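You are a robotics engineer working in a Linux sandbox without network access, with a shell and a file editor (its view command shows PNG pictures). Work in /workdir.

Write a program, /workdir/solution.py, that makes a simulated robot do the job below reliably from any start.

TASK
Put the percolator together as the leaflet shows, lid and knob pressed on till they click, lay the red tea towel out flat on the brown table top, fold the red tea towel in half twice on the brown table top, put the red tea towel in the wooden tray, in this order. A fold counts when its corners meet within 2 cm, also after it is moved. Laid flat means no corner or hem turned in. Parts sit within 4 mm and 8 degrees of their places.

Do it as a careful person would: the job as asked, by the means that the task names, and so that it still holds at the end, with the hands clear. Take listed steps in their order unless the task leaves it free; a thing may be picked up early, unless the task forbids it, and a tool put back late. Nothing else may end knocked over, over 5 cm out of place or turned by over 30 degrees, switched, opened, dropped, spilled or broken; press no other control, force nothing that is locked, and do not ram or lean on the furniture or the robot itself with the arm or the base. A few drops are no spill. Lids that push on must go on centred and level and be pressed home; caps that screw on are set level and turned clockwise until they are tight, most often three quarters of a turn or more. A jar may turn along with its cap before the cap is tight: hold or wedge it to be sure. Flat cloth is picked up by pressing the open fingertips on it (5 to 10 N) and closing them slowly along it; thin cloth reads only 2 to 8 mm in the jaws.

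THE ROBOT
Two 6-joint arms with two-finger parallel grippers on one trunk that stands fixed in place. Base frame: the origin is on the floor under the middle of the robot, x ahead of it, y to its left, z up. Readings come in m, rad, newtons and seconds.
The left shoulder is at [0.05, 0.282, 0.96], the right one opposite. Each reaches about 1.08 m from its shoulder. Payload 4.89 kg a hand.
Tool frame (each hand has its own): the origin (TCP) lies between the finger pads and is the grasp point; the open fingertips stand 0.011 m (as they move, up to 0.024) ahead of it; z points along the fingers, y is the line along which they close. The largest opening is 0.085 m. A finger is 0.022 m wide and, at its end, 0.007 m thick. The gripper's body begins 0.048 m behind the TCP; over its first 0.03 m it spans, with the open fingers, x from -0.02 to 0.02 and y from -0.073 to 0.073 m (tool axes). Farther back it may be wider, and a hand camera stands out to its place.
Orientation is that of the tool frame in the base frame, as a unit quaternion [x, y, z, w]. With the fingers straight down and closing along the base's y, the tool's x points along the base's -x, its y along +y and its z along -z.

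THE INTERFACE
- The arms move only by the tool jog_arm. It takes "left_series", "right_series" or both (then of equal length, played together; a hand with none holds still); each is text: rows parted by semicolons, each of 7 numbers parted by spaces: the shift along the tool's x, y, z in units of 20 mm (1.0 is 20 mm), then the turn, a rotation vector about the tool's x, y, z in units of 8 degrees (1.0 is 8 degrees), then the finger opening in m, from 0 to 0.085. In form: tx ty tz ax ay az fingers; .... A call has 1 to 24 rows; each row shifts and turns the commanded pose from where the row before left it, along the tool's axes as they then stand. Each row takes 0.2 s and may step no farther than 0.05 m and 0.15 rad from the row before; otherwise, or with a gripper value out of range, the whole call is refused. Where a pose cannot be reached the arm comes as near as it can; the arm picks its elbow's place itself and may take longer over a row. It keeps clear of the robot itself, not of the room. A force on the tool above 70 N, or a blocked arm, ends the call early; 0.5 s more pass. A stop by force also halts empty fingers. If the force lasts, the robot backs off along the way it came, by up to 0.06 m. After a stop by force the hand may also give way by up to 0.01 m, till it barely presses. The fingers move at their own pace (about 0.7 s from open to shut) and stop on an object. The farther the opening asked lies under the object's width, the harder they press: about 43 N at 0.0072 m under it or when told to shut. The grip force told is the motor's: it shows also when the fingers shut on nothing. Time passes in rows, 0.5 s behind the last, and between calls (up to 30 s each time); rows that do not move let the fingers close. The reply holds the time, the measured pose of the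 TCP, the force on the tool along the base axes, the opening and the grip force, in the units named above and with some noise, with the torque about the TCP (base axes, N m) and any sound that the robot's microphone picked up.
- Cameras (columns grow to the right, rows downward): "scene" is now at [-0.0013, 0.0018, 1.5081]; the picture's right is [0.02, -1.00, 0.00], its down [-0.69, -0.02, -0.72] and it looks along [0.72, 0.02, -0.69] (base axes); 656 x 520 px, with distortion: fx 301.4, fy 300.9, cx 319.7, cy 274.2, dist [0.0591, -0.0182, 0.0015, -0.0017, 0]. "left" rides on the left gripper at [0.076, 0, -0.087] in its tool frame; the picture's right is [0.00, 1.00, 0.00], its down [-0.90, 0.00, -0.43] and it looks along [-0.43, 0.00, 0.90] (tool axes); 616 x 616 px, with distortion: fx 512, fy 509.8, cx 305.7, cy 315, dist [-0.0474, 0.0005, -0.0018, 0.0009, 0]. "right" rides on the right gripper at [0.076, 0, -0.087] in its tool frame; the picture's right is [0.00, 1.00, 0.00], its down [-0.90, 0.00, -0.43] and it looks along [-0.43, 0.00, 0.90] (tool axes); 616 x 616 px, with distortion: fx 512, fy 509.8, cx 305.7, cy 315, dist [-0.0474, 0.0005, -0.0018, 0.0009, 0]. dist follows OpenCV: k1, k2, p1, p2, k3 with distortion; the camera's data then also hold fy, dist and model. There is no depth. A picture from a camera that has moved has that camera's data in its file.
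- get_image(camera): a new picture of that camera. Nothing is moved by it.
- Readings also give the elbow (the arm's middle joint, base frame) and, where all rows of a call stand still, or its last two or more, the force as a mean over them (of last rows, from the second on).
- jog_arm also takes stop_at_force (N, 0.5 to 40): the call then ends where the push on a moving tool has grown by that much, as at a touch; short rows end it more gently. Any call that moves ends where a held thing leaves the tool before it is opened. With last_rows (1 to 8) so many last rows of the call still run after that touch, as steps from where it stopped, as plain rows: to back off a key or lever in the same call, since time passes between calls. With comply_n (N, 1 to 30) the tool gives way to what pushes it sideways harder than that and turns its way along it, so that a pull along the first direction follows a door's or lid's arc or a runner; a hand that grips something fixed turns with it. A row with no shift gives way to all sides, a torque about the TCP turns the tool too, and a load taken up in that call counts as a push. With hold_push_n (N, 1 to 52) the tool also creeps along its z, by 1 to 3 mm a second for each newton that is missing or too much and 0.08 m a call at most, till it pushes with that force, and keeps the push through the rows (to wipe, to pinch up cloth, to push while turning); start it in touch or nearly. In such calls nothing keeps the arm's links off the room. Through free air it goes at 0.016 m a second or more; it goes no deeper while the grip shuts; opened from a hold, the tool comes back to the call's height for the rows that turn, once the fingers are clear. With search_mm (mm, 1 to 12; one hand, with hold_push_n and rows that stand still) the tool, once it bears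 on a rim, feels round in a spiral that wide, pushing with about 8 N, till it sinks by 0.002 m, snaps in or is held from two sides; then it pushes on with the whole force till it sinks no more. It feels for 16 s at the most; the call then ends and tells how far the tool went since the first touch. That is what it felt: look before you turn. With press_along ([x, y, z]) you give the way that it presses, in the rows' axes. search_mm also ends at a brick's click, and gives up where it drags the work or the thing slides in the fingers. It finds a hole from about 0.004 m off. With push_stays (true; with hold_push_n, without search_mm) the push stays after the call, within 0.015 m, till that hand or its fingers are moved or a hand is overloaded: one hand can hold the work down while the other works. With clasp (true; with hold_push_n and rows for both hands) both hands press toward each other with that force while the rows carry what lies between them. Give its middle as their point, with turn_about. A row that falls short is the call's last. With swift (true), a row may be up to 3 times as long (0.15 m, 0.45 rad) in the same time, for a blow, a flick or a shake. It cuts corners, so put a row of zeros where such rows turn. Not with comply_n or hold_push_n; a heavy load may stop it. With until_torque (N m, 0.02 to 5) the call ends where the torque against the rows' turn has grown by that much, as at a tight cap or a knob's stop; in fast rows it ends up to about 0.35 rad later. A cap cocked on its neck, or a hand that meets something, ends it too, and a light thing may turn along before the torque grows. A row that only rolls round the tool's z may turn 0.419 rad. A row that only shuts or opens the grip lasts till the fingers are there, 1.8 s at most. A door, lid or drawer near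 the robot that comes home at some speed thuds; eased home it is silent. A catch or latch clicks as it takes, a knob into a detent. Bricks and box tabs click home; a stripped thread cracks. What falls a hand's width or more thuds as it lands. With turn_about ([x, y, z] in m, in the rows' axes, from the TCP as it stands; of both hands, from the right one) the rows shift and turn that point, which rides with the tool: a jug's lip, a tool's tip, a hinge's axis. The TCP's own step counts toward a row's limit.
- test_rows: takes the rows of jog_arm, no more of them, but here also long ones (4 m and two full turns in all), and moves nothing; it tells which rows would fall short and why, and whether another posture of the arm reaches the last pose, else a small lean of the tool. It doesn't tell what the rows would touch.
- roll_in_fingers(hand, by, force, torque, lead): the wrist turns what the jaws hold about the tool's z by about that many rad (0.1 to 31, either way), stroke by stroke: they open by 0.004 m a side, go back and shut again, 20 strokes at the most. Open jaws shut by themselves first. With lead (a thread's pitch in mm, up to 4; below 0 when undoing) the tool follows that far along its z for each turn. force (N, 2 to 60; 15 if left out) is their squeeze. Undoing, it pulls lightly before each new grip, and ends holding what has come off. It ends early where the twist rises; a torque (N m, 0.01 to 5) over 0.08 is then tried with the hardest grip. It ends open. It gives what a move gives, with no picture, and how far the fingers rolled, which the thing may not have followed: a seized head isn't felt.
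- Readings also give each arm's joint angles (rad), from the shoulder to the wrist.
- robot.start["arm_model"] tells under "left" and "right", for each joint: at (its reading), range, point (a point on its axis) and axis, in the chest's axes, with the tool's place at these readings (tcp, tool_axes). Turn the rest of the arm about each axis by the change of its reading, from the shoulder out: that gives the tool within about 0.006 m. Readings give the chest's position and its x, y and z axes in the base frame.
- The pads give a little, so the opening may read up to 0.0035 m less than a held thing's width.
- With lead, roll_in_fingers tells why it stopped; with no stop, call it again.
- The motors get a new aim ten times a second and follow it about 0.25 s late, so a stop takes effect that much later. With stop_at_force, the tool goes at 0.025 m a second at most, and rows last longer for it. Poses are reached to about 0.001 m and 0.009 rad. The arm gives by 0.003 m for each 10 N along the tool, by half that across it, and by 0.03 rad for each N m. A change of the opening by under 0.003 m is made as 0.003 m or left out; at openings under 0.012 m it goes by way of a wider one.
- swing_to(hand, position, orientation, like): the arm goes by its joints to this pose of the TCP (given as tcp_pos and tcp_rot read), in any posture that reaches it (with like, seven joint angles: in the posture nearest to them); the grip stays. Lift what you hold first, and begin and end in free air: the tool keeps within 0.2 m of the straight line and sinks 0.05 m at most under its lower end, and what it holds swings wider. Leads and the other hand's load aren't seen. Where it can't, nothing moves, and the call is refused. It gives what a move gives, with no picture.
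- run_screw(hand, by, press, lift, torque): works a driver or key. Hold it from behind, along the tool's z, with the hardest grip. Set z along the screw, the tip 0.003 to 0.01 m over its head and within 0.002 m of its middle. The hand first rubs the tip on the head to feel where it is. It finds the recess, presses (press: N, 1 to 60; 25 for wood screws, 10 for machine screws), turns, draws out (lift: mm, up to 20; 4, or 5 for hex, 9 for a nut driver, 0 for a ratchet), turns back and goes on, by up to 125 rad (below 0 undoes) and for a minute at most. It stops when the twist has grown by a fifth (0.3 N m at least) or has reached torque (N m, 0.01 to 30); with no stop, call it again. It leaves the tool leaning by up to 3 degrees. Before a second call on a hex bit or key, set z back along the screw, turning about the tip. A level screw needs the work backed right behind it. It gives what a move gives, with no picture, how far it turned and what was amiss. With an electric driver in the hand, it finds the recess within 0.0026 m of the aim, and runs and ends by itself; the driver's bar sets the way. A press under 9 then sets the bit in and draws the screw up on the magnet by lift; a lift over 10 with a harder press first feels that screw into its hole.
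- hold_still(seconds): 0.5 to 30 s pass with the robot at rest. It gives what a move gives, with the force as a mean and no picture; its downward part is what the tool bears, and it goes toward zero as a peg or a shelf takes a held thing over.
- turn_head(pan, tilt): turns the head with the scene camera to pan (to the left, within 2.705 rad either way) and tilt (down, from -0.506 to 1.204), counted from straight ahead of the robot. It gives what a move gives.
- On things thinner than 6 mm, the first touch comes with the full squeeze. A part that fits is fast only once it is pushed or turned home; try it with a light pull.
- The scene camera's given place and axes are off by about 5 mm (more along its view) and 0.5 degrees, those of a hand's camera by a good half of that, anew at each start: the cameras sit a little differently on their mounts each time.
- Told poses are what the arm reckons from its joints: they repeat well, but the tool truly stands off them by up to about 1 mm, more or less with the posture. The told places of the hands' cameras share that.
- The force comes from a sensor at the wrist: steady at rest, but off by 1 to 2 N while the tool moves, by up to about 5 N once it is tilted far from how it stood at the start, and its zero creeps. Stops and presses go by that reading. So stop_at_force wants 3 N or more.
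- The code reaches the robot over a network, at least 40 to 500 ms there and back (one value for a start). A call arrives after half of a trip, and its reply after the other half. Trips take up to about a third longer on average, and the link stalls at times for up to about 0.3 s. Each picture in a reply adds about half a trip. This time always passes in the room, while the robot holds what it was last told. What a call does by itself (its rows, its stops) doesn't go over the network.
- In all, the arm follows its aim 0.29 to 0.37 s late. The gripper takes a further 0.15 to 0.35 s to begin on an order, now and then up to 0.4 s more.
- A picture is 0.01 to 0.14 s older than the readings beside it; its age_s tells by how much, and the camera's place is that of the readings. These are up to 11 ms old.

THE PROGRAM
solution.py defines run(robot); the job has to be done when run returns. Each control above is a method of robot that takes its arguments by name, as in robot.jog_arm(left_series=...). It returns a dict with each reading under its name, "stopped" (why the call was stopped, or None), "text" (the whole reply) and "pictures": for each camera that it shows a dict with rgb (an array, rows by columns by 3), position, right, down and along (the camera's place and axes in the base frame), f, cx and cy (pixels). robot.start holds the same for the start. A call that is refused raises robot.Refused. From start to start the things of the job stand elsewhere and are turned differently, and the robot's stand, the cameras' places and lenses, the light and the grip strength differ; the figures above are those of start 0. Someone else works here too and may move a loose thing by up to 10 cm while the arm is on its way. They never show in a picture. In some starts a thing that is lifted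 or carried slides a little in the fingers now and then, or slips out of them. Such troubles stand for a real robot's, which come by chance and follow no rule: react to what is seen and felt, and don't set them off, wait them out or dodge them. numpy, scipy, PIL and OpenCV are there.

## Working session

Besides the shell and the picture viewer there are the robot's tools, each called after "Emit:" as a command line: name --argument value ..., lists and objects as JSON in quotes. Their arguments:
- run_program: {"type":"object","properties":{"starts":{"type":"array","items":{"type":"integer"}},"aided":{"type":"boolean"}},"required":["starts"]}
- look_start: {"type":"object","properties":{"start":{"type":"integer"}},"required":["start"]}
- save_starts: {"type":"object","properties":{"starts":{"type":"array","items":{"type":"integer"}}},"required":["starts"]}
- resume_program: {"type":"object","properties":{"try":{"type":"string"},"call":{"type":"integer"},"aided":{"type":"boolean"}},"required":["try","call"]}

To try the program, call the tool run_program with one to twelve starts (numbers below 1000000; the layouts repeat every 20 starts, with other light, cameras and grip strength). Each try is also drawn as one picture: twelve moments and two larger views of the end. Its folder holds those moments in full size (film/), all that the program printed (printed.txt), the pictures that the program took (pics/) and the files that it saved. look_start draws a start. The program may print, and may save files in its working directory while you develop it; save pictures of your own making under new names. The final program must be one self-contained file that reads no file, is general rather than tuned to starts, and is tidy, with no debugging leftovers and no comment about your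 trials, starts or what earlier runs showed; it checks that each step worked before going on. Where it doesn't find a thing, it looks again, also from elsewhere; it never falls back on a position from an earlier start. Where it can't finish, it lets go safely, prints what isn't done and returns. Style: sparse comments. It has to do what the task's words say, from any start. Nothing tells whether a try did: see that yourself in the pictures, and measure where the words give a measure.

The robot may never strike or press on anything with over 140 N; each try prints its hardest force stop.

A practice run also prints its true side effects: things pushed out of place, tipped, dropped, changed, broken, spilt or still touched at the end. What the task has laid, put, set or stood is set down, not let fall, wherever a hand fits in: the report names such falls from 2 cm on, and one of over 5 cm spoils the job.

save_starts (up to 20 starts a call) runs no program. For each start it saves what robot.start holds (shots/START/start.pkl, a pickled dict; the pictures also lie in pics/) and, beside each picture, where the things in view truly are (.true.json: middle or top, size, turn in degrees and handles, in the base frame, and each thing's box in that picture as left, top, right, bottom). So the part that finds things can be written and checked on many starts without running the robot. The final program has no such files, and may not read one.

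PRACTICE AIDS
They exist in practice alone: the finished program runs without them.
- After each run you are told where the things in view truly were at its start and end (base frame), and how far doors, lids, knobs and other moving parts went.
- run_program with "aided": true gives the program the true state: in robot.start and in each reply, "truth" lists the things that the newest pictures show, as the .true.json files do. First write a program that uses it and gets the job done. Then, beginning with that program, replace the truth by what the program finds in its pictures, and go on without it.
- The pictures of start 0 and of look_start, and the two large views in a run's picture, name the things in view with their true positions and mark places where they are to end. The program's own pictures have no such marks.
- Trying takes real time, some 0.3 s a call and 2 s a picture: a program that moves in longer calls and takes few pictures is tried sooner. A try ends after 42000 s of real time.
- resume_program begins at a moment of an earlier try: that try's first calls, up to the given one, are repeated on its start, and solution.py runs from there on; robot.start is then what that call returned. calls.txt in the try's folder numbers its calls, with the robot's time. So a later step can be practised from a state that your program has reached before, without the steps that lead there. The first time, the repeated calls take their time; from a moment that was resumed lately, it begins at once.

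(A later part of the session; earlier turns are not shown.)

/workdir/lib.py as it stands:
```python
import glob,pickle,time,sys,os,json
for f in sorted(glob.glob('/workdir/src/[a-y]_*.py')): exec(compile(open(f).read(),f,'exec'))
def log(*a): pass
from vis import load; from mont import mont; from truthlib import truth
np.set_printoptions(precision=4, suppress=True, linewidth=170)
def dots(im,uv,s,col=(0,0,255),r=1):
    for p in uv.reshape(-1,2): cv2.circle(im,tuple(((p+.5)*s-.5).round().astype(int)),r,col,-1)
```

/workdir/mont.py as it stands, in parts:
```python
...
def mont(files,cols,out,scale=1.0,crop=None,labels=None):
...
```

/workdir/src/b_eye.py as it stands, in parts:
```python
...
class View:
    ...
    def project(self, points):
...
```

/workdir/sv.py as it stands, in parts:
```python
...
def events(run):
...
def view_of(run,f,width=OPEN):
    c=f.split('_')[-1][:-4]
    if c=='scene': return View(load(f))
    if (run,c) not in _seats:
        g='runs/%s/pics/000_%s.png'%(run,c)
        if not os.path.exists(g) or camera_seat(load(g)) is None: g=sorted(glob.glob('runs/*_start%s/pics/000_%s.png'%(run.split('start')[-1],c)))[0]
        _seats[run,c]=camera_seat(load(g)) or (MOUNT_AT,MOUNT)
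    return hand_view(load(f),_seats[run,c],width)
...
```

View /workdir/v/a.png

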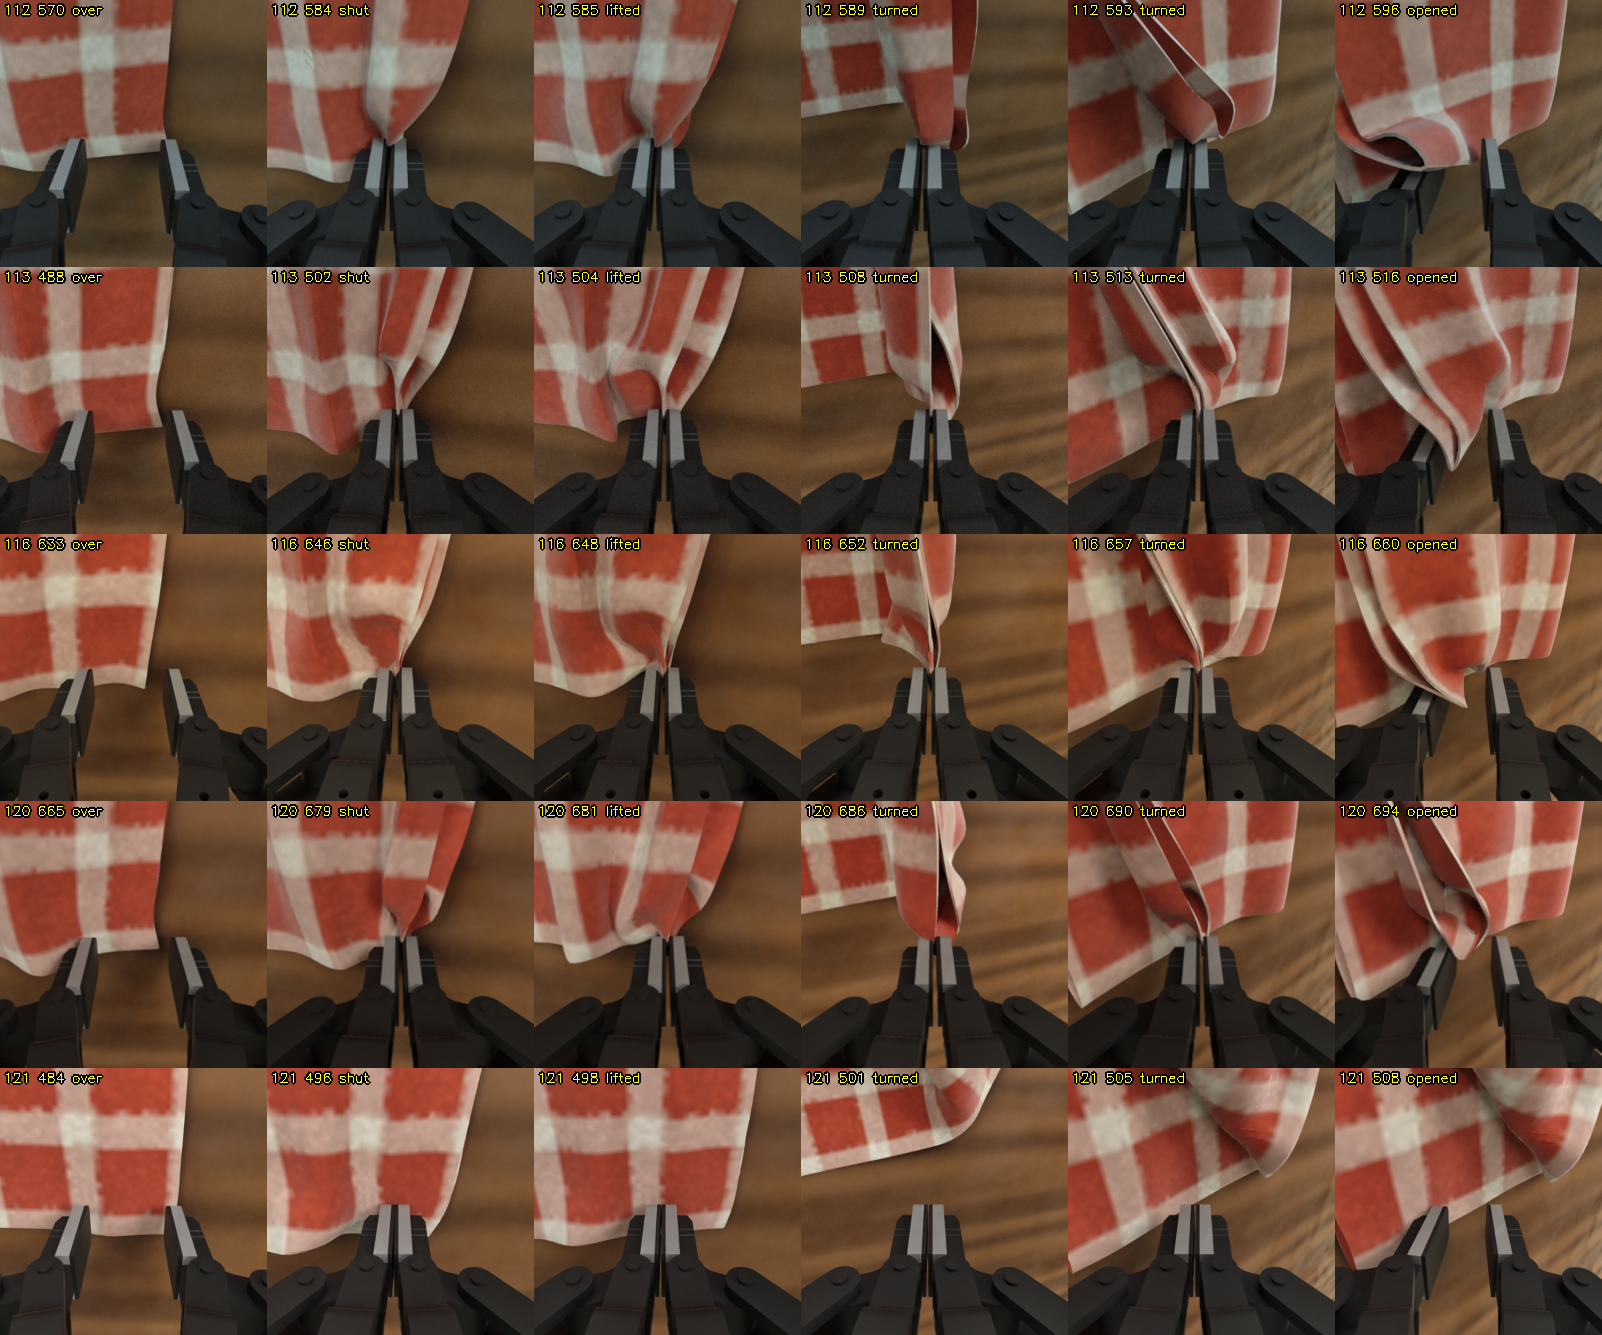

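```bash
cd /workdir; cat > t25.py <<'E'
# t25.py RUN...: pictures during the stow
exec(open('sv.py').read().split("if __name__")[0])
ims=[];labels=[]
for run in sys.argv[1:]:
    ev=events(run); j=max(i for i,e in enumerate(ev) if e['what']=='stowed?'); i=max(k for k in range(j) if ev[k]['what']=='gripped')
    for e in ev[i:j]:
        if e['what'] in('gripped','hung','down','opened') and e['pics']:
            f=e['pics'][-1]; im=cv2.imread(f)
            if 'scene' in f:
                c=view_of(run,f).project(e['K'].mean(0)-[0,0,0.08]); im=cv2.getRectSubPix(im,(130,130),tuple(map(float,c)))
            ims.append(cv2.resize(im,(500,500),interpolation=cv2.INTER_CUBIC)); labels.append('%s %.0f %s'%(run[-3:],e['t'],e['what']))
mont(ims,4,'v/a.png',0.7,labels=labels)
E
python3 t25.py 037_start112 037_start113 037_start116 037_start121
```

```text
(no output)
```

View /workdir/v/a.png

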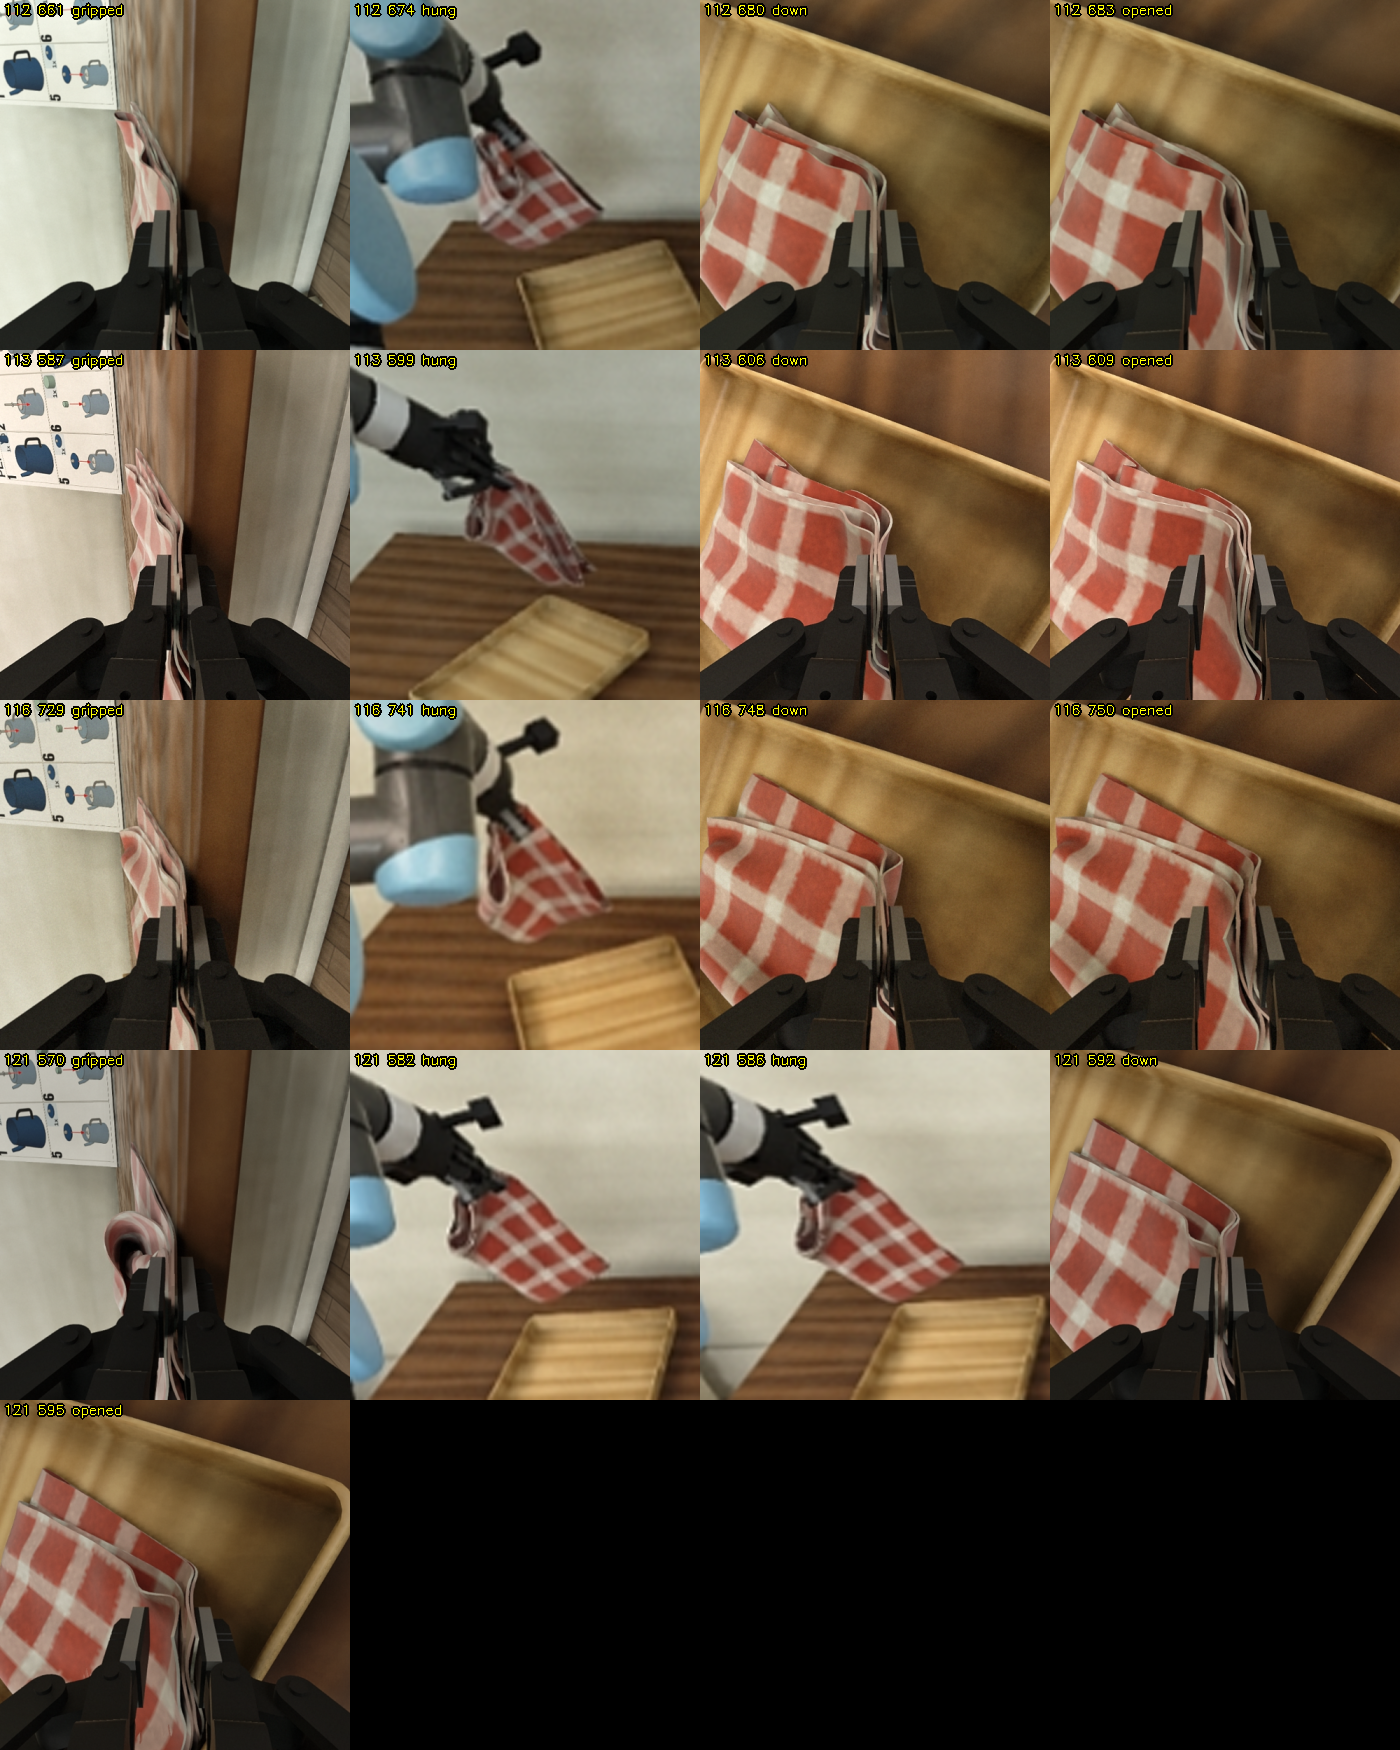

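```bash
cd /workdir && wc -l src/*.py && cat src/g_towel.py
```

```text
   96 src/a_geo.py
  131 src/b_eye.py
   94 src/c_parts.py
  135 src/d_rig.py
  308 src/e_pot.py
  253 src/f_cloth.py
  237 src/g_towel.py
  333 src/h_job.py
   24 src/z_run.py
 1611 total


# Handling cloth

SPAN, INSET, FLAP = 0.044, 0.013, 0.045
# spot: where the jaws shut; sweep: how far they travel to it while they shut; R: the tool's axes; span: the opening before;
# rise: how much higher the inner finger stands than the outer one, which travels
Pinch = namedtuple("Pinch", "spot sweep R span rise")


    """The towel has to be looked at anew."""


def flat3(xy):
    return np.r_[xy[:2], 0.0]


def facing(camera_side, lean=0.0):
    """Fingers down with the camera toward this side, leaning by lean away from it."""
    return tool(heading(-np.asarray(camera_side)), lean)


def on_tips(xy, R, height, width=0.0):
    """The TCP's place for the fingertips at this place and height over the table."""
    return at(xy - R[:2, 2] * tip_ahead(width), height + tip_drop(R, width))


def trailing(R, way, degrees):
    """The tool tipped so that its fingertips lag behind on this way."""
    return turn(flat3(left_of(way)), degrees) @ R


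def shutting(pinch, share, height):
    """The tool's pose when this share of the pinch is made."""
    tilt = np.arcsin(np.clip(pinch.rise / (pinch.span * (1 - share) + 0.01), -0.35, 0.35))
    R = trailing(pinch.R, -pinch.sweep, np.degrees(tilt))
    return on_tips(pinch.spot - pinch.sweep * (1 - share), R, height, pinch.span * (1 - share)), R


class ClothHands:
    def __init__(self, rig, posts):
        self.rig, self.hands, self.posts = rig, (rig.left, rig.right), posts
        self.tray, self.centre, self.holders = None, np.array([0.88, 0.1]), []

    @property
    def free(self):
        return [hand for hand in self.hands if hand not in self.holders]

    def fly(self, goals):
        """Takes the free hands to their poses from above; one that has none gets out of the way."""
        routes = {}
        for hand in self.free:
            pos, R, width = goals.get(hand) or (at((0.6, 0.45 * hand.side), 0.36), tool(), OPEN)
            height = 0.22 if min(pos[1], hand.pos[1]) < self.posts[0][1] + 0.2 else 0.12
            routes[hand] = [hand.leaning(at(hand.pos, max(hand.pos[2] - TABLE, height)), hand.R),
                            (*hand.leaning(at(pos, max(pos[2] - TABLE, height)), R), width), (pos, R)]
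        if routes and not self.rig.glide(routes):
            for hand in self.free:
                hand.move((hand.pos + [-0.02, 0.08 * hand.side, 0.05],), hand.leaning(at((0.62, 0.4 * hand.side), 0.3), tool()))
            raise Again("the way was blocked")

    def overlook(self, centre):
        x = np.clip(centre[0] - 0.075, 0.66, 0.72)
        R = tool(0, np.clip(np.degrees(np.arctan((centre[0] - 0.075 - x) / 0.47)), 0, 25))
        y = np.clip(centre[1], -0.15, 0.25)
        self.fly({hand: (*hand.leaning(at((x, y + 0.13 * hand.side), 0.38), R), OPEN) for hand in self.free})
        return [hand.look() for hand in self.free]

    def survey(self):
        for retry in (self.centre, (0.78, 0.0), (0.95, 0.1), (0.85, 0.35), (0.8, -0.2)):
            sight = see_towel(self.overlook(retry))
            if sight and not sight.whole and not self.holders:
                sight = see_towel(self.overlook(sight.centre))
            if sight:
                self.centre = sight.centre
                log("sight", sight.whole, sight.centre, [(t.at.round(3).tolist(), round(t.angle), round(t.score, 2)) for t in sight.tips], TRUTH("red tea towel"))
                return sight
        raise Trouble("the towel was not found")

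    def find_tray(self):
        """Notes where the tray stands; gives the view of it."""
        guess = self.tray or see_tray(self.rig.scene())
        for x, y in ([guess.centre] if guess else []) + [(0.87, 0.42), (0.87, 0.62), (0.87, 0.25)]:
            self.fly({self.rig.left: (at((min(x - 0.1, 0.76), y), 0.36), tool(0, 8), OPEN)})
            view = self.rig.left.look()
            self.tray = see_tray(view)
            if self.tray:
                return view
        raise Trouble("the tray was not found")

    def rim(self):
        corners = corners_of(self.tray)
        return np.vstack([np.linspace(a, b, 30) for a, b in zip(corners, np.roll(corners, 1, 0))])

    def room(self, depth=1.0):
        """The span of y in which the hands are clear of the percolator and of the tray, up to this x."""
        rim = self.rim()
        return self.posts[0][1] + 0.16, min(rim[rim[:, 0] < depth, 1].min(initial=1) - 0.03, 0.3)

    def obstacles(self):
        return self.posts + [(*p, 0.002, 0.03) for p in self.rim()]

    def fits(self, hand, pinch):
        posts = self.obstacles() + [(*pinch.spot, 5, -0.006)]
        first, last = shutting(pinch, 0, 0), shutting(pinch, 1, 0)
        return (min(pinch.spot[0], (pinch.spot - 2 * pinch.sweep)[0]) > FRONT + 0.016
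                and min(clearance(*first, pinch.span, posts), clearance(*last, 0, posts)) > 0.003
                and hand.reaches((first[0] + UP * 0.1, first[1]), first, last))

    def aim(self, hand, spot, sweep, sides, span=SPAN, leans=(0, 10, -10, 20, -20, 30, -30)):
        """A pinch there that the hand can make, with its camera toward one of these sides."""
        options = (Pinch(spot, sweep, facing(side, lean), span, 0) for lean in leans for side in sides)
        return next((pinch for pinch in options if self.fits(hand, pinch)), None)

    def level(self, pinches):
        """Rocks the open jaws on the cloth, to feel how much higher it lies under the inner finger."""
        def rock(rises):
            rows = {}
            for hand, p in pinches.items():
                pos, R = shutting(p._replace(rise=rises[hand]), 0, 0)
                spin = Rot.from_matrix(hand.R.T @ R).as_rotvec()
                rows[hand] = [(hand.pos + flat3(pos - hand.pos) * s, hand.R @ Rot.from_rotvec(spin * s).as_matrix(), p.span)
                              for s in np.minimum(np.arange(1, 10) / 3, 1)]
            self.rig.play(rows, hold_push_n=7)
            return {hand: hand.pos[2] + 0.0001 * hand.force[2] - tip_drop(hand.R, p.span) for hand, p in pinches.items()}

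        outer, inner = rock(dict.fromkeys(pinches, 0.006)), rock(dict.fromkeys(pinches, -0.005))
        rises = {}
        for hand, p in pinches.items():
            rise = np.clip(inner[hand] - outer[hand], -0.005, 0.006)
            rises[hand] = next((r for r in (rise, rise / 2, rise / 4) if hand.reaches(shutting(p._replace(rise=r), 1, 0.02))), 0)
        log("level", [round(r * 1000, 1) for r in rises.values()], [round((z - TABLE) * 1000, 1) for z in outer.values()])
        rock(rises)
        return {hand: p._replace(rise=rises[hand]) for hand, p in pinches.items()}

    def shut(self, pinches, push, start):
        """Presses the fingertips on the cloth and shuts them along it; the fingers follow their orders two rows after the arm."""
        rows = {}
        for hand, p in pinches.items():
            first = np.clip(1 - hand.width / p.span, 0, 1)
            shares = np.r_[[first] * start, np.linspace(first, 1, 10)[1:], 1, 1, 1]
            lift = UP * (hand.pos - shutting(p, first, -0.002 * first)[0])[2]
            poses = [shutting(p, made, -0.002 * made) for made in shares]
            rows[hand] = [(pos + lift, R, p.span * (1 - asked)) for (pos, R), asked in zip(poses, shares[2:])]
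        return self.rig.play(rows, hold_push_n=push)

    def come_down(self, pinches, sight):
        """Brings the open fingertips down to the cloth, if it still lies as it was seen."""
        self.fly({hand: (*shutting(p, 0, 0.07), p.span) for hand, p in pinches.items()})
        if any(has_moved(sight, hand.look(), p.spot) for hand, p in pinches.items()):
            raise Again("the towel was moved")
        self.rig.glide({hand: [shutting(p, 0, 0.007)] for hand, p in pinches.items()}, speed=0.07)

    def pinch(self, pinches, sight, push=7):
        """Pinches the cloth up; True if each of these hands holds it."""
        self.come_down(pinches, sight)
        SHOT("over", pinches)
        if any(p.sweep.any() for p in pinches.values()):
            pinches = self.level(pinches)
        for start in (8, 4, 4):
            if self.shut(pinches, push, start):
                break
        SHOT("shut", pinches)
        self.rig.glide({hand: [(hand.pos + UP * (0.006 + 0.0005 * push), None, 0)] for hand in pinches}, speed=0.05)
        SHOT("lifted", pinches)
        self.holders += [hand for hand in pinches if hand.width > 0.0006]
        return all(hand in self.holders for hand in pinches)

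    def carry(self, routes, **options):
        """Moves the hands that hold the towel, and makes sure that they still do."""
        arrived = self.rig.glide(routes, **options)
        held = [hand for hand in self.holders if hand.width > 0.0006]
        if held != self.holders:
            self.holders = held
            raise Again("the towel slipped")
        return arrived

    def hang(self, ends, upright, way, run, height, lean):
        """Lifts the towel and wheels it round to where a lay along this way begins."""
        axes = {hand: trailing(upright[hand], way, lean) for hand in ends}
        first, last = np.array([hand.pos for hand in ends]), np.array([on_tips(end - way * run, axes[hand], height) for hand, end in ends.items()])
        before, after = first - first.mean(0), last - last.mean(0)
        spin = (heading(after[0]) - heading(before[0]) + 180) % 360 - 180
        routes = {hand: [hand.leaning(hand.pos + UP * 0.04, hand.R)] for hand in ends}
        for s, risen in ((0.2, 0.6), (0.45, 1), (0.7, 1), (1, 1)):
            places = (1 - s) * (first.mean(0) + before @ turn(UP, spin * s).T) + s * (last.mean(0) + after @ turn(UP, spin * (s - 1)).T)
            places[:, 2] = first[:, 2] + (last - first)[:, 2] * risen
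            for i, hand in enumerate(ends):
                R = axes_of((1 - s) * hand.angles(first[i], hand.R) + s * hand.angles(last[i], axes[hand]))
                routes[hand].append(hand.leaning(places[i], R))
        if not self.carry(routes, speed=0.15):
            raise Again("the way was blocked")
        self.rig.wait()
        SCENE("hung", ends)

    def stretch(self):
        """Draws the hands apart till the cloth is taut; gives their distance."""
        left, right = self.hands
        spare = (0.45 - norm(left.pos - right.pos)) / 2
        self.carry({hand: [(hand.pos + Y * hand.side * spare,)] for hand in self.hands}, speed=0.01, ease=0, stop_at_force=4)
        log("taut", norm(left.pos - right.pos), left.force, right.force)
        return norm(left.pos - right.pos)

    def sweep(self, ends, upright, way, steps, speed=0.12):
        """Leads the hands along the way to their ends; a step is (distance before the end, height, lean)."""
        def pose(hand, back, height, lean):
            R = trailing(upright[hand], way, lean)
            return on_tips(ends[hand] - way * back, R, height), R

        if not self.carry({hand: [pose(hand, *step) for step in steps] for hand in ends}, speed=speed):
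            raise Again("the way was blocked")

    def let_go(self, hands, side=None, width=0.035):
        """Opens the jaws, toward this side alone if one is given, and draws the hands back."""
        if hands:
            SHOT("down", hands)
            aside = {hand: 0 * UP if side is None else hand.R[:, 1] * np.sign(hand.R[:2, 1] @ side) * width / 2 for hand in hands}
            self.rig.play({hand: [(hand.pos + aside[hand] * s, hand.R, width * s) for s in (0.25, 0.5, 0.75, 1, 1, 1)] for hand in hands})
            self.holders = [hand for hand in self.holders if hand not in hands]
            SHOT("opened", hands)
            self.rig.glide({hand: [(hand.pos - 0.055 * hand.R[:, 2],)] for hand in hands}, speed=0.07)

    def stroke_off(self, ends, upright, way):
        """Lets go of a hem with the outer fingers pressed on it, and strokes it out along the way."""
        steps = [(0, -20, 0)] * 3 + [(0.001 * i, lean, 0) for i, lean in enumerate((-13, -6, 0, 6, 12), 1)]
        steps += [(0.005 + FLAP * s, 12, SPAN * min(1, 2 * s)) for s in np.linspace(0, 1, 13)[1:]]
        rows = {hand: [] for hand in ends}
        for hand, end in ends.items():
            for on, lean, width in steps:
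                R = trailing(upright[hand], way, lean)
                rows[hand].append((on_tips(end + way * (on - width / 2) + Y[:2] * hand.side * 0.06 * on, R, 0.004, width), R, width))
        SHOT("down", ends)
        self.holders = []
        self.rig.play(rows, hold_push_n=4)
        SHOT("smoothed", ends)
        self.rig.glide({hand: [(hand.pos + UP * 0.04,)] for hand in ends}, speed=0.06)
```

```bash
cd /workdir && cat src/h_job.py
```

```text
# Spreading, folding and putting away the towel

AWAY, BACK, LEFT, RIGHT = X[:2], -X[:2], Y[:2], -Y[:2]
OVERHANG = 0.032


def sidelong(tips, yaw, roll=0.0):
    """The pose with the shut fingertips there, pointing ahead, one over the other unless they are rolled to the right."""
    R = tool(yaw, 76, 90 - roll)
    return tips - R[:, 2] * tip_ahead(0), R


class Towel(ClothHands):
    def __init__(self, rig, posts):
        super().__init__(rig, posts)
        self.hem_side, self.doubted, self.depth = {}, [], 0

    def at_corner(self, hand, tip, other):
        """A pinch across that hem of the corner which runs most nearly toward the other place."""
        for hem in sorted(tip.edges, key=lambda edge: edge @ (tip.at - other)):
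            inward = left_of(hem) * np.sign(left_of(hem) @ (tip.edges[0] + tip.edges[1]))
            along = 0.02 + 0.04 / np.tan(np.radians(np.clip(tip.angle, 45, 90)))
            pinch = self.aim(hand, tip.at + along * hem + (INSET + SPAN) * inward, SPAN / 2 * inward, (-hem, hem))
            if pinch:
                self.hem_side[hand] = np.sign(pinch.R[:2, 0] @ hem)
                return pinch

    def worth(self, tip):
        return tip.score - 0.5 * sum(norm(tip.at - place) < 0.06 for place in self.doubted)

    def take(self, pinches, sight):
        if not self.pinch(pinches, sight, 10):
            self.doubted += [p.spot - 2 * p.sweep for hand, p in pinches.items() if hand not in self.holders]
            self.let_go([hand for hand in pinches if len(pinches) == 2 or hand not in self.holders])
            raise Again("the pinch took nothing")

    def trail(self):
        """Hangs the towel from one hand and draws it down to that hand's side, so that the farthest corner trails."""
        hand = self.holders[0]
        lo, hi = self.room(0.85)
        first, last = (max(lo, -0.25), min(hi - 0.01, 0.2))[::hand.side]
        self.fly({})
        rise, top = (hand.leaning(at(xy, height), tool()) for xy, height in (((0.78, (hand.pos[1] + first) / 2), 0.34), ((0.76, first), 0.49)))
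        self.carry({hand: [hand.leaning(hand.pos + UP * 0.06, hand.R), rise, top]})
        self.rig.wait()
        SCENE("hung", [hand])
        self.carry({hand: [hand.leaning(at((0.765, first + 0.12 * (last - first)), 0.42), tool()),
                           (at((0.75, last - 0.04 * hand.side), 0.08), tool()), (at((0.745, last), 0.045),)]}, speed=0.15)
        self.centre, self.doubted = np.array([0.77, (first + last) / 2]), []

    def drag(self, sight):
        """Takes the heap where it lies thick and hangs it out."""
        depth = cv2.distanceTransform(sight.mask.astype(np.uint8), cv2.DIST_L2, 3)
        spots = on_plan(np.argwhere(depth > min(0.6 * depth.max(), 28))[::60, ::-1])
        for spot in sorted(spots, key=lambda p: 0.2 * sum(norm(p - q) < 0.04 for q in self.doubted) - norm(p - sight.centre)):
            for hand in sorted(self.hands, key=lambda h: -h.side * spot[1]):
                p = self.aim(hand, spot, np.zeros(2), [-toward(hand.bearing(spot))], 0.06)
                if p:
                    self.doubted.append(spot)
                    self.fly({hand: (on_tips(spot, p.R, 0.07, p.span), p.R, p.span)})
                    hand.feel(on_tips(spot, p.R, 0, p.span), force=6)
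                    hand.grip(0)
                    SHOT("heap", [hand])
                    if hand.width > 0.0006:
                        self.holders = [hand]
                        self.trail()
                    return self.let_go([hand])
        raise Trouble("the towel is out of reach")

    def hang_wide(self, x, way, run, height, lean):
        """Hangs the towel taut between the hands; gives the ends and the tools' axes for its lay, and its span."""
        lo, hi = self.room()
        middle, gap = min(max(0, lo + 0.2), hi - 0.2), min(norm(self.rig.left.pos - self.rig.right.pos) - 0.01, 0.32)
        upright = {hand: facing((0, -hand.side * self.hem_side[hand])) for hand in self.hands}
        self.hang({hand: np.array([x, middle + hand.side * gap / 2]) for hand in self.hands}, upright, way, run, height, lean)
        gap = self.stretch()
        self.centre = np.array([0.77, middle])
        return {hand: np.array([x, middle + hand.side * min(gap, 0.4) / 2]) for hand in self.hands}, upright, gap

    def lay_away(self):
        """Draws the towel up over the table's edge, so that its free corners come to lie flat and near."""
        left, right = self.hands
        ends, upright, gap = self.hang_wide(0.895, AWAY, 0.335, 0.29, 0)
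        if gap < 0.25:
            self.let_go(self.holders[:1])
            return self.trail()
        for hand, end in ends.items():
            R = trailing(upright[hand], AWAY, -20)
            while abs(end[1]) > 0.1 and clearance(on_tips(end, R, 0.02), R, 0.035, self.obstacles()) < 0.012:
                end[1] -= 0.005 * hand.side
        self.sweep(ends, upright, AWAY, [(0.325, 0.12, 10), (0.25, 0.055, 10), (0.045, 0.04, 0), (0, 0.02, -20)])
        mask, redness = cloth_mask(*plan_of(self.rig.scene()))
        covered = mask[on_plan_box((0.69, ends[right][1] + 0.01), (0.83, ends[left][1] - 0.01))].mean()
        upper = on_plan_box((0.75, ends[right][1] + 0.07), (0.88, ends[left][1] - 0.07))
        weave = weave_of(slope_of(redness)[upper][cv2.erode(mask.astype(np.uint8), disk(4))[upper] > 0])
        log("covered", round(covered, 2), np.round(weave, 2), TRUTH("red tea towel"))
        self.doubted = [end + AWAY * 0.02 for end in ends.values()]
        # Held by a diagonal, it lies double: the hand that stays is the one to which the upper layer's long hem runs.
        self.let_go(self.hands if gap < 0.395 and covered > 0.78 else [left if weave.imag < 0 else right], AWAY)

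    def lay_flat(self):
        ends, upright, _ = self.hang_wide(0.7, BACK, 0.24, 0.26, 30)
        self.sweep(ends, upright, BACK, [(0.22, 0.225, 30), (0.03, 0.045, 0), (0, 0.028, -20)])
        self.sweep(ends, upright, BACK, [(0, 0.004, -20)], 0.05)
        self.stroke_off(ends, upright, BACK)
        self.doubted = [end + BACK * 0.045 for end in ends.values()]

    def take_hem(self, sight):
        """Takes a towel that lies mostly open by the better of its long hems, and lays it anew; False if it can't."""
        tips = four_corners(sight)
        if not tips:
            return False
        near, far = tips[:2], tips[2:]
        if sight.mask.sum() * 1e-6 > 0.93 * LENGTH * WIDTH:
            self.doubted = []
        clean = min(map(self.worth, near)) > -0.15 and norm(near[0].at - near[1].at) > LENGTH - 0.045
        for pair in [near] if clean else sorted((near, far), key=lambda pair: -min(map(self.worth, pair))):
            pinches = {hand: self.at_corner(hand, tip, other.at) for hand, tip, other in zip(self.hands, pair, pair[::-1])}
            if all(pinches.values()):
                log("== hem", pair is near, clean, [(t.at, round(t.score, 2)) for t in tips])
                self.take(pinches, sight)
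                self.lay_flat() if clean else self.lay_away()
                return True
        return False

    def take_first(self, sight):
        for tip in sorted(sight.tips, key=self.worth, reverse=True):
            for hand in sorted(self.hands, key=lambda h: -h.side * tip.at[1]):
                pinch = self.worth(tip) > -0.1 and self.at_corner(hand, tip, tip.at - Y[:2] * hand.side)
                if pinch:
                    log("== first", tip.at)
                    self.take({hand: pinch}, sight)
                    self.trail()
                    return True
        return False

    def take_second(self, sight):
        """Takes a corner with the free hand, if it can the one at the other end of the long hem."""
        hand, held = self.free[0], self.holders[0].pos[:2]
        blunt = blunt_tip(sight, LEFT * hand.side + BACK * 1.6 * (held[0] > 0.82))
        tips = [tip for tip in sight.tips + [blunt] if (tip.at - held)[1] * hand.side > 0.2]
        farthest = norm(points_of(sight.mask) - held).max()

        def worth(tip):
            return self.worth(tip) + 0.4 * (0.28 < norm(tip.at - held) < farthest - 0.025) - 0.6 * (norm(tip.at - held) < 0.27)

        for tip in sorted(tips, key=worth, reverse=True):
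            pinch = worth(tip) > -0.6 and self.at_corner(hand, tip, held)
            if pinch:
                log("== second", tip.at, round(tip.score, 2), round(norm(tip.at - held), 3), round(farthest, 3))
                self.take({hand: pinch}, sight)
                self.lay_away()
                return True
        return False

    def recover(self):
        """Brings the towel down if a hand holds it in the air."""
        if len(self.holders) == 2:
            self.let_go(self.holders[:1])
        if self.holders and self.holders[0].pos[2] > TABLE + 0.07:
            self.trail()

    def spread(self):
        """Takes the towel by one corner after another till it lies flat; gives what shows of it then."""
        for _ in range(16):
            try:
                self.recover()
                sight = self.survey()
                if self.holders:
                    if not self.take_second(sight):
                        self.let_go(self.holders)
                elif lies_flat(sight):
                    return sight
                elif not (self.take_hem(sight) or self.take_first(sight)):
                    self.drag(sight)
            except Again as why:
                log("AGAIN", why)
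        raise Trouble("the towel does not lie flat")

    def pinch_up(self, pinches, sight):
        if not all(pinches.values()):
            raise Again("the towel is out of reach")
        for push in (7, 10, 10):
            if self.pinch({hand: p for hand, p in pinches.items() if hand not in self.holders}, sight, push):
                return
        raise Again("the pinch took nothing")

    def fold_across(self, sight):
        """Lifts the towel by the middles of its long hems and draws the hanging halves up over the table's edge."""
        near, far = midline(sight.mask)
        line, drop = unit(far - near), LENGTH / 2 - SPAN / 2
        self.pinch_up({hand: self.aim(hand, spot, np.zeros(2), [-line], leans=leans) for hand, spot, leans
                       in zip(self.hands, (near + 0.026 * line, far - 0.026 * line), ([25], [0, 10, 20, 25]))}, sight)
        ridge = np.array([FRONT + 0.025 + drop, min(-0.03, self.room(0.9)[1] - 0.17)])
        ends = {hand: ridge + hand.side * LEFT * (norm(far - near) / 2 - 0.026) for hand in self.hands}
        upright = {hand: turn(UP, -90 - heading(line)) @ hand.R for hand in self.hands}
        self.hang(ends, upright, AWAY, drop + 0.067, drop + 0.035, 15)
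        self.sweep(ends, upright, AWAY, [(drop + 0.06, 0.08, 25), (drop - 0.02, 0.035, 25), (0.05, 0.018, 15), (0, 0.008, 10)], 0.1)
        self.let_go(self.hands, AWAY, 0.024)
        self.centre = ridge - AWAY * drop / 2

    def stroke(self, hand, first, last, span, push, **options):
        """Leads the fingertips, pressed on the cloth, from one place and pose to another."""
        (start, R0), (end, R1) = first, last
        spin = Rot.from_matrix(R1 @ R0.T).as_rotvec()
        shares = np.r_[[0] * 5, np.linspace(0, 1, 4 + int(norm(end - start) / 0.007)), 1]
        axes = Rot.from_rotvec(np.outer(shares, spin)).as_matrix() @ R0
        rows = [(on_tips(start + (end - start) * s, R, 0.007, span), R, span) for s, R in zip(shares, axes)]
        self.rig.play({hand: rows}, hold_push_n=push, **options)
        SHOT("stroked", [hand])

    def check_fold(self, sight, length, width):
        if not is_folded(sight, length, width):
            raise Again("the fold is not true")
        self.depth = norm(np.subtract(*midline(sight.mask)))
        return sight

    def tug(self, sight, goal, tolerance=0.006):
        """Draws the folded towel along till it lies square with its hems at this x; gives what shows of it then."""
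        hand = self.rig.left
        for _ in range(4):
            near, crease = midline(sight.mask)
            line = unit(crease - near)
            hems = crease - self.depth * line
            log("edge?", hems, heading(line))
            if abs(hems[0] - goal) < tolerance and abs(heading(line)) < 500 * tolerance:
                return sight
            ahead = max(0.052, FRONT + 0.02 - hems[0]) if goal < hems[0] else self.depth - 0.04
            first, last = hems + ahead * line, np.array([goal + ahead - 0.002 * (goal < hems[0]), np.clip(hems[1], -0.12, 0.02)])
            try:
                self.come_down({hand: Pinch(first, np.zeros(2), facing(-line), 0.075, 0)}, sight)
                self.stroke(hand, (first, facing(-line)), (last, facing(BACK)), 0.075, 4)
                hand.shift(UP * 0.05, speed=0.08)
                self.centre = sight.centre + last - first
            except Again as why:
                log("AGAIN", why)
            sight = self.survey()
        raise Again("the towel does not come along")

    def take_hems(self, y, yaw):
        """Takes all the layers by their faces where they stand out over the table's edge; the lower finger rises along its front."""
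        hand = self.rig.left
        pos, R = sidelong(at((FRONT - 0.004, y), 0.004), yaw)
        rows = [(pos + 0.9 * X * (tip_ahead(0) - tip_ahead(w) + 0.12 * w) - UP * 0.07 * w, R, w) for w in np.linspace(OPEN, 0, 10)]
        self.fly({hand: (pos + [-0.04, 0, 0.06], R, OPEN)})
        hand.move((rows[0][0] - X * 0.055,), speed=0.1)
        hand.feel(rows[0][0])
        SHOT("round", [hand])
        self.rig.play({hand: rows})
        hand.grip(0)
        SHOT("gripped", [hand])
        self.holders = [hand]
        if hand.width < 0.001:
            raise Again("the hems were missed")

    def fold_lengthwise(self, sight):
        """Takes the left end of the doubled towel by its corners and by its crease, and turns it over onto the right end."""
        (left, right), (near, crease) = self.hands, midline(sight.mask)
        line = unit(crease - near)
        side, front, far = left_of(line), near + line * (FRONT - 0.004 - near[0]), crease - 0.011 * line
        (front, reach), (far, wide) = span_at(sight.mask, front, line, 0.035), span_at(sight.mask, far, line, -0.015)
        reach, wide = reach - 0.017, wide - 0.041
        log("ends", front, reach, far, wide, heading(line))
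        self.take_hems((front + side * reach)[1], heading(line))
        self.pinch_up({right: self.aim(right, far + side * wide, -side * 0.018, [-line], 0.036, leans=[0])}, sight)
        front = (left.pos + left.R[:, 2] * tip_ahead(0))[:2] - side * reach
        routes, upright = {hand: [] for hand in self.hands}, facing(-line)
        for angle in range(15, 181, 15):
            across, up = toward(angle)
            height, R = 0.7 * reach * up + 0.005 + 0.007 * angle / 180, trailing(upright, -side, 40 * angle / 180)
            slack = (1 - across) / 2
            routes[left].append(sidelong(at(front + side * reach * across + line * 0.009 * slack, height), heading(line), angle))
            routes[right].append((on_tips(far + side * (wide * across + 0.03 * slack) + line * 0.005 * slack, R, height * (0.6 + 0.4 * wide / reach)), R))
        for part in (slice(6), slice(6, None)):
            if not self.carry({hand: route[part] for hand, route in routes.items()}, speed=0.08):
                raise Again("the way was blocked")
            SHOT("turned", self.hands)
        self.let_go([right], -side, 0.024)
        self.let_go([left], width=0.012)
        self.centre = (front + far - side * reach) / 2

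    def stow(self, sight):
        """Takes the folded towel where its four corners meet, and lays it in the tray along its diagonal."""
        hand, hanging = self.rig.left, facing(toward(-60), -30)
        middle, half = span_at(sight.mask, midline(sight.mask)[0], AWAY, 0.02)
        self.take_hems(middle[1] - half + 0.022, 0)
        self.carry({hand: [(hand.pos + [0.005, 0, 0.04],), (hand.pos + [0.07, 0.035, 0.17], trailing(hanging, toward(210), 55)),
                           (hand.pos + [0.12, 0.07, 0.25], trailing(hanging, toward(210), 35))]}, speed=0.1)
        for _ in range(2):
            along = self.tray.along * np.sign(self.tray.along[0])
            way = toward(heading(along) + 210)
            ends, upright = {hand: self.tray.centre - 0.07 * along - 0.043 * left_of(along)}, {hand: facing(left_of(way), -30)}
            self.hang(ends, upright, way, 0.19, 0.27, 35)
            tray = see_tray(self.rig.scene())
            if tray is None or norm(tray.centre - self.tray.centre) < 0.03:
                break
            self.tray = tray
        self.sweep(ends, upright, way, [(0.195, 0.22, 35), (0.11, 0.135, 35), (0.035, 0.05, 30), (0, 0.018, 30)], 0.08)
        self.let_go([hand], width=0.02)
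        self.centre = self.tray.centre

    def is_stowed(self):
        sight = see_towel([self.find_tray()], 0.012)
        if sight is None:
            return False
        points = points_of(sight.mask) - self.tray.centre
        reach = np.abs(points @ np.array([self.tray.along, left_of(self.tray.along)]).T).max(0)
        log("stowed?", reach)
        return is_folded(sight, LENGTH / 2, WIDTH / 2) and (reach < np.array(TRAY) / 2).all()

    def put_down(self):
        self.recover()
        self.let_go(self.holders)

    def run(self):
        for _ in range(4):
            try:
                self.put_down()
                self.find_tray()
                self.fold_across(self.spread())
                sight = self.check_fold(self.survey(), WIDTH, LENGTH / 2)
                self.fold_lengthwise(self.tug(sight, FRONT - OVERHANG))
                sight = self.check_fold(self.tug(self.survey(), FRONT + 0.03, 0.018), LENGTH / 2, WIDTH / 2)
                sight = self.tug(sight, FRONT - OVERHANG)
                self.find_tray()
                self.stow(sight)
                if self.is_stowed():
                    return
            except Again as why:
                log("AGAIN (whole)", why)
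        raise Trouble("the towel does not lie folded in the tray")
```

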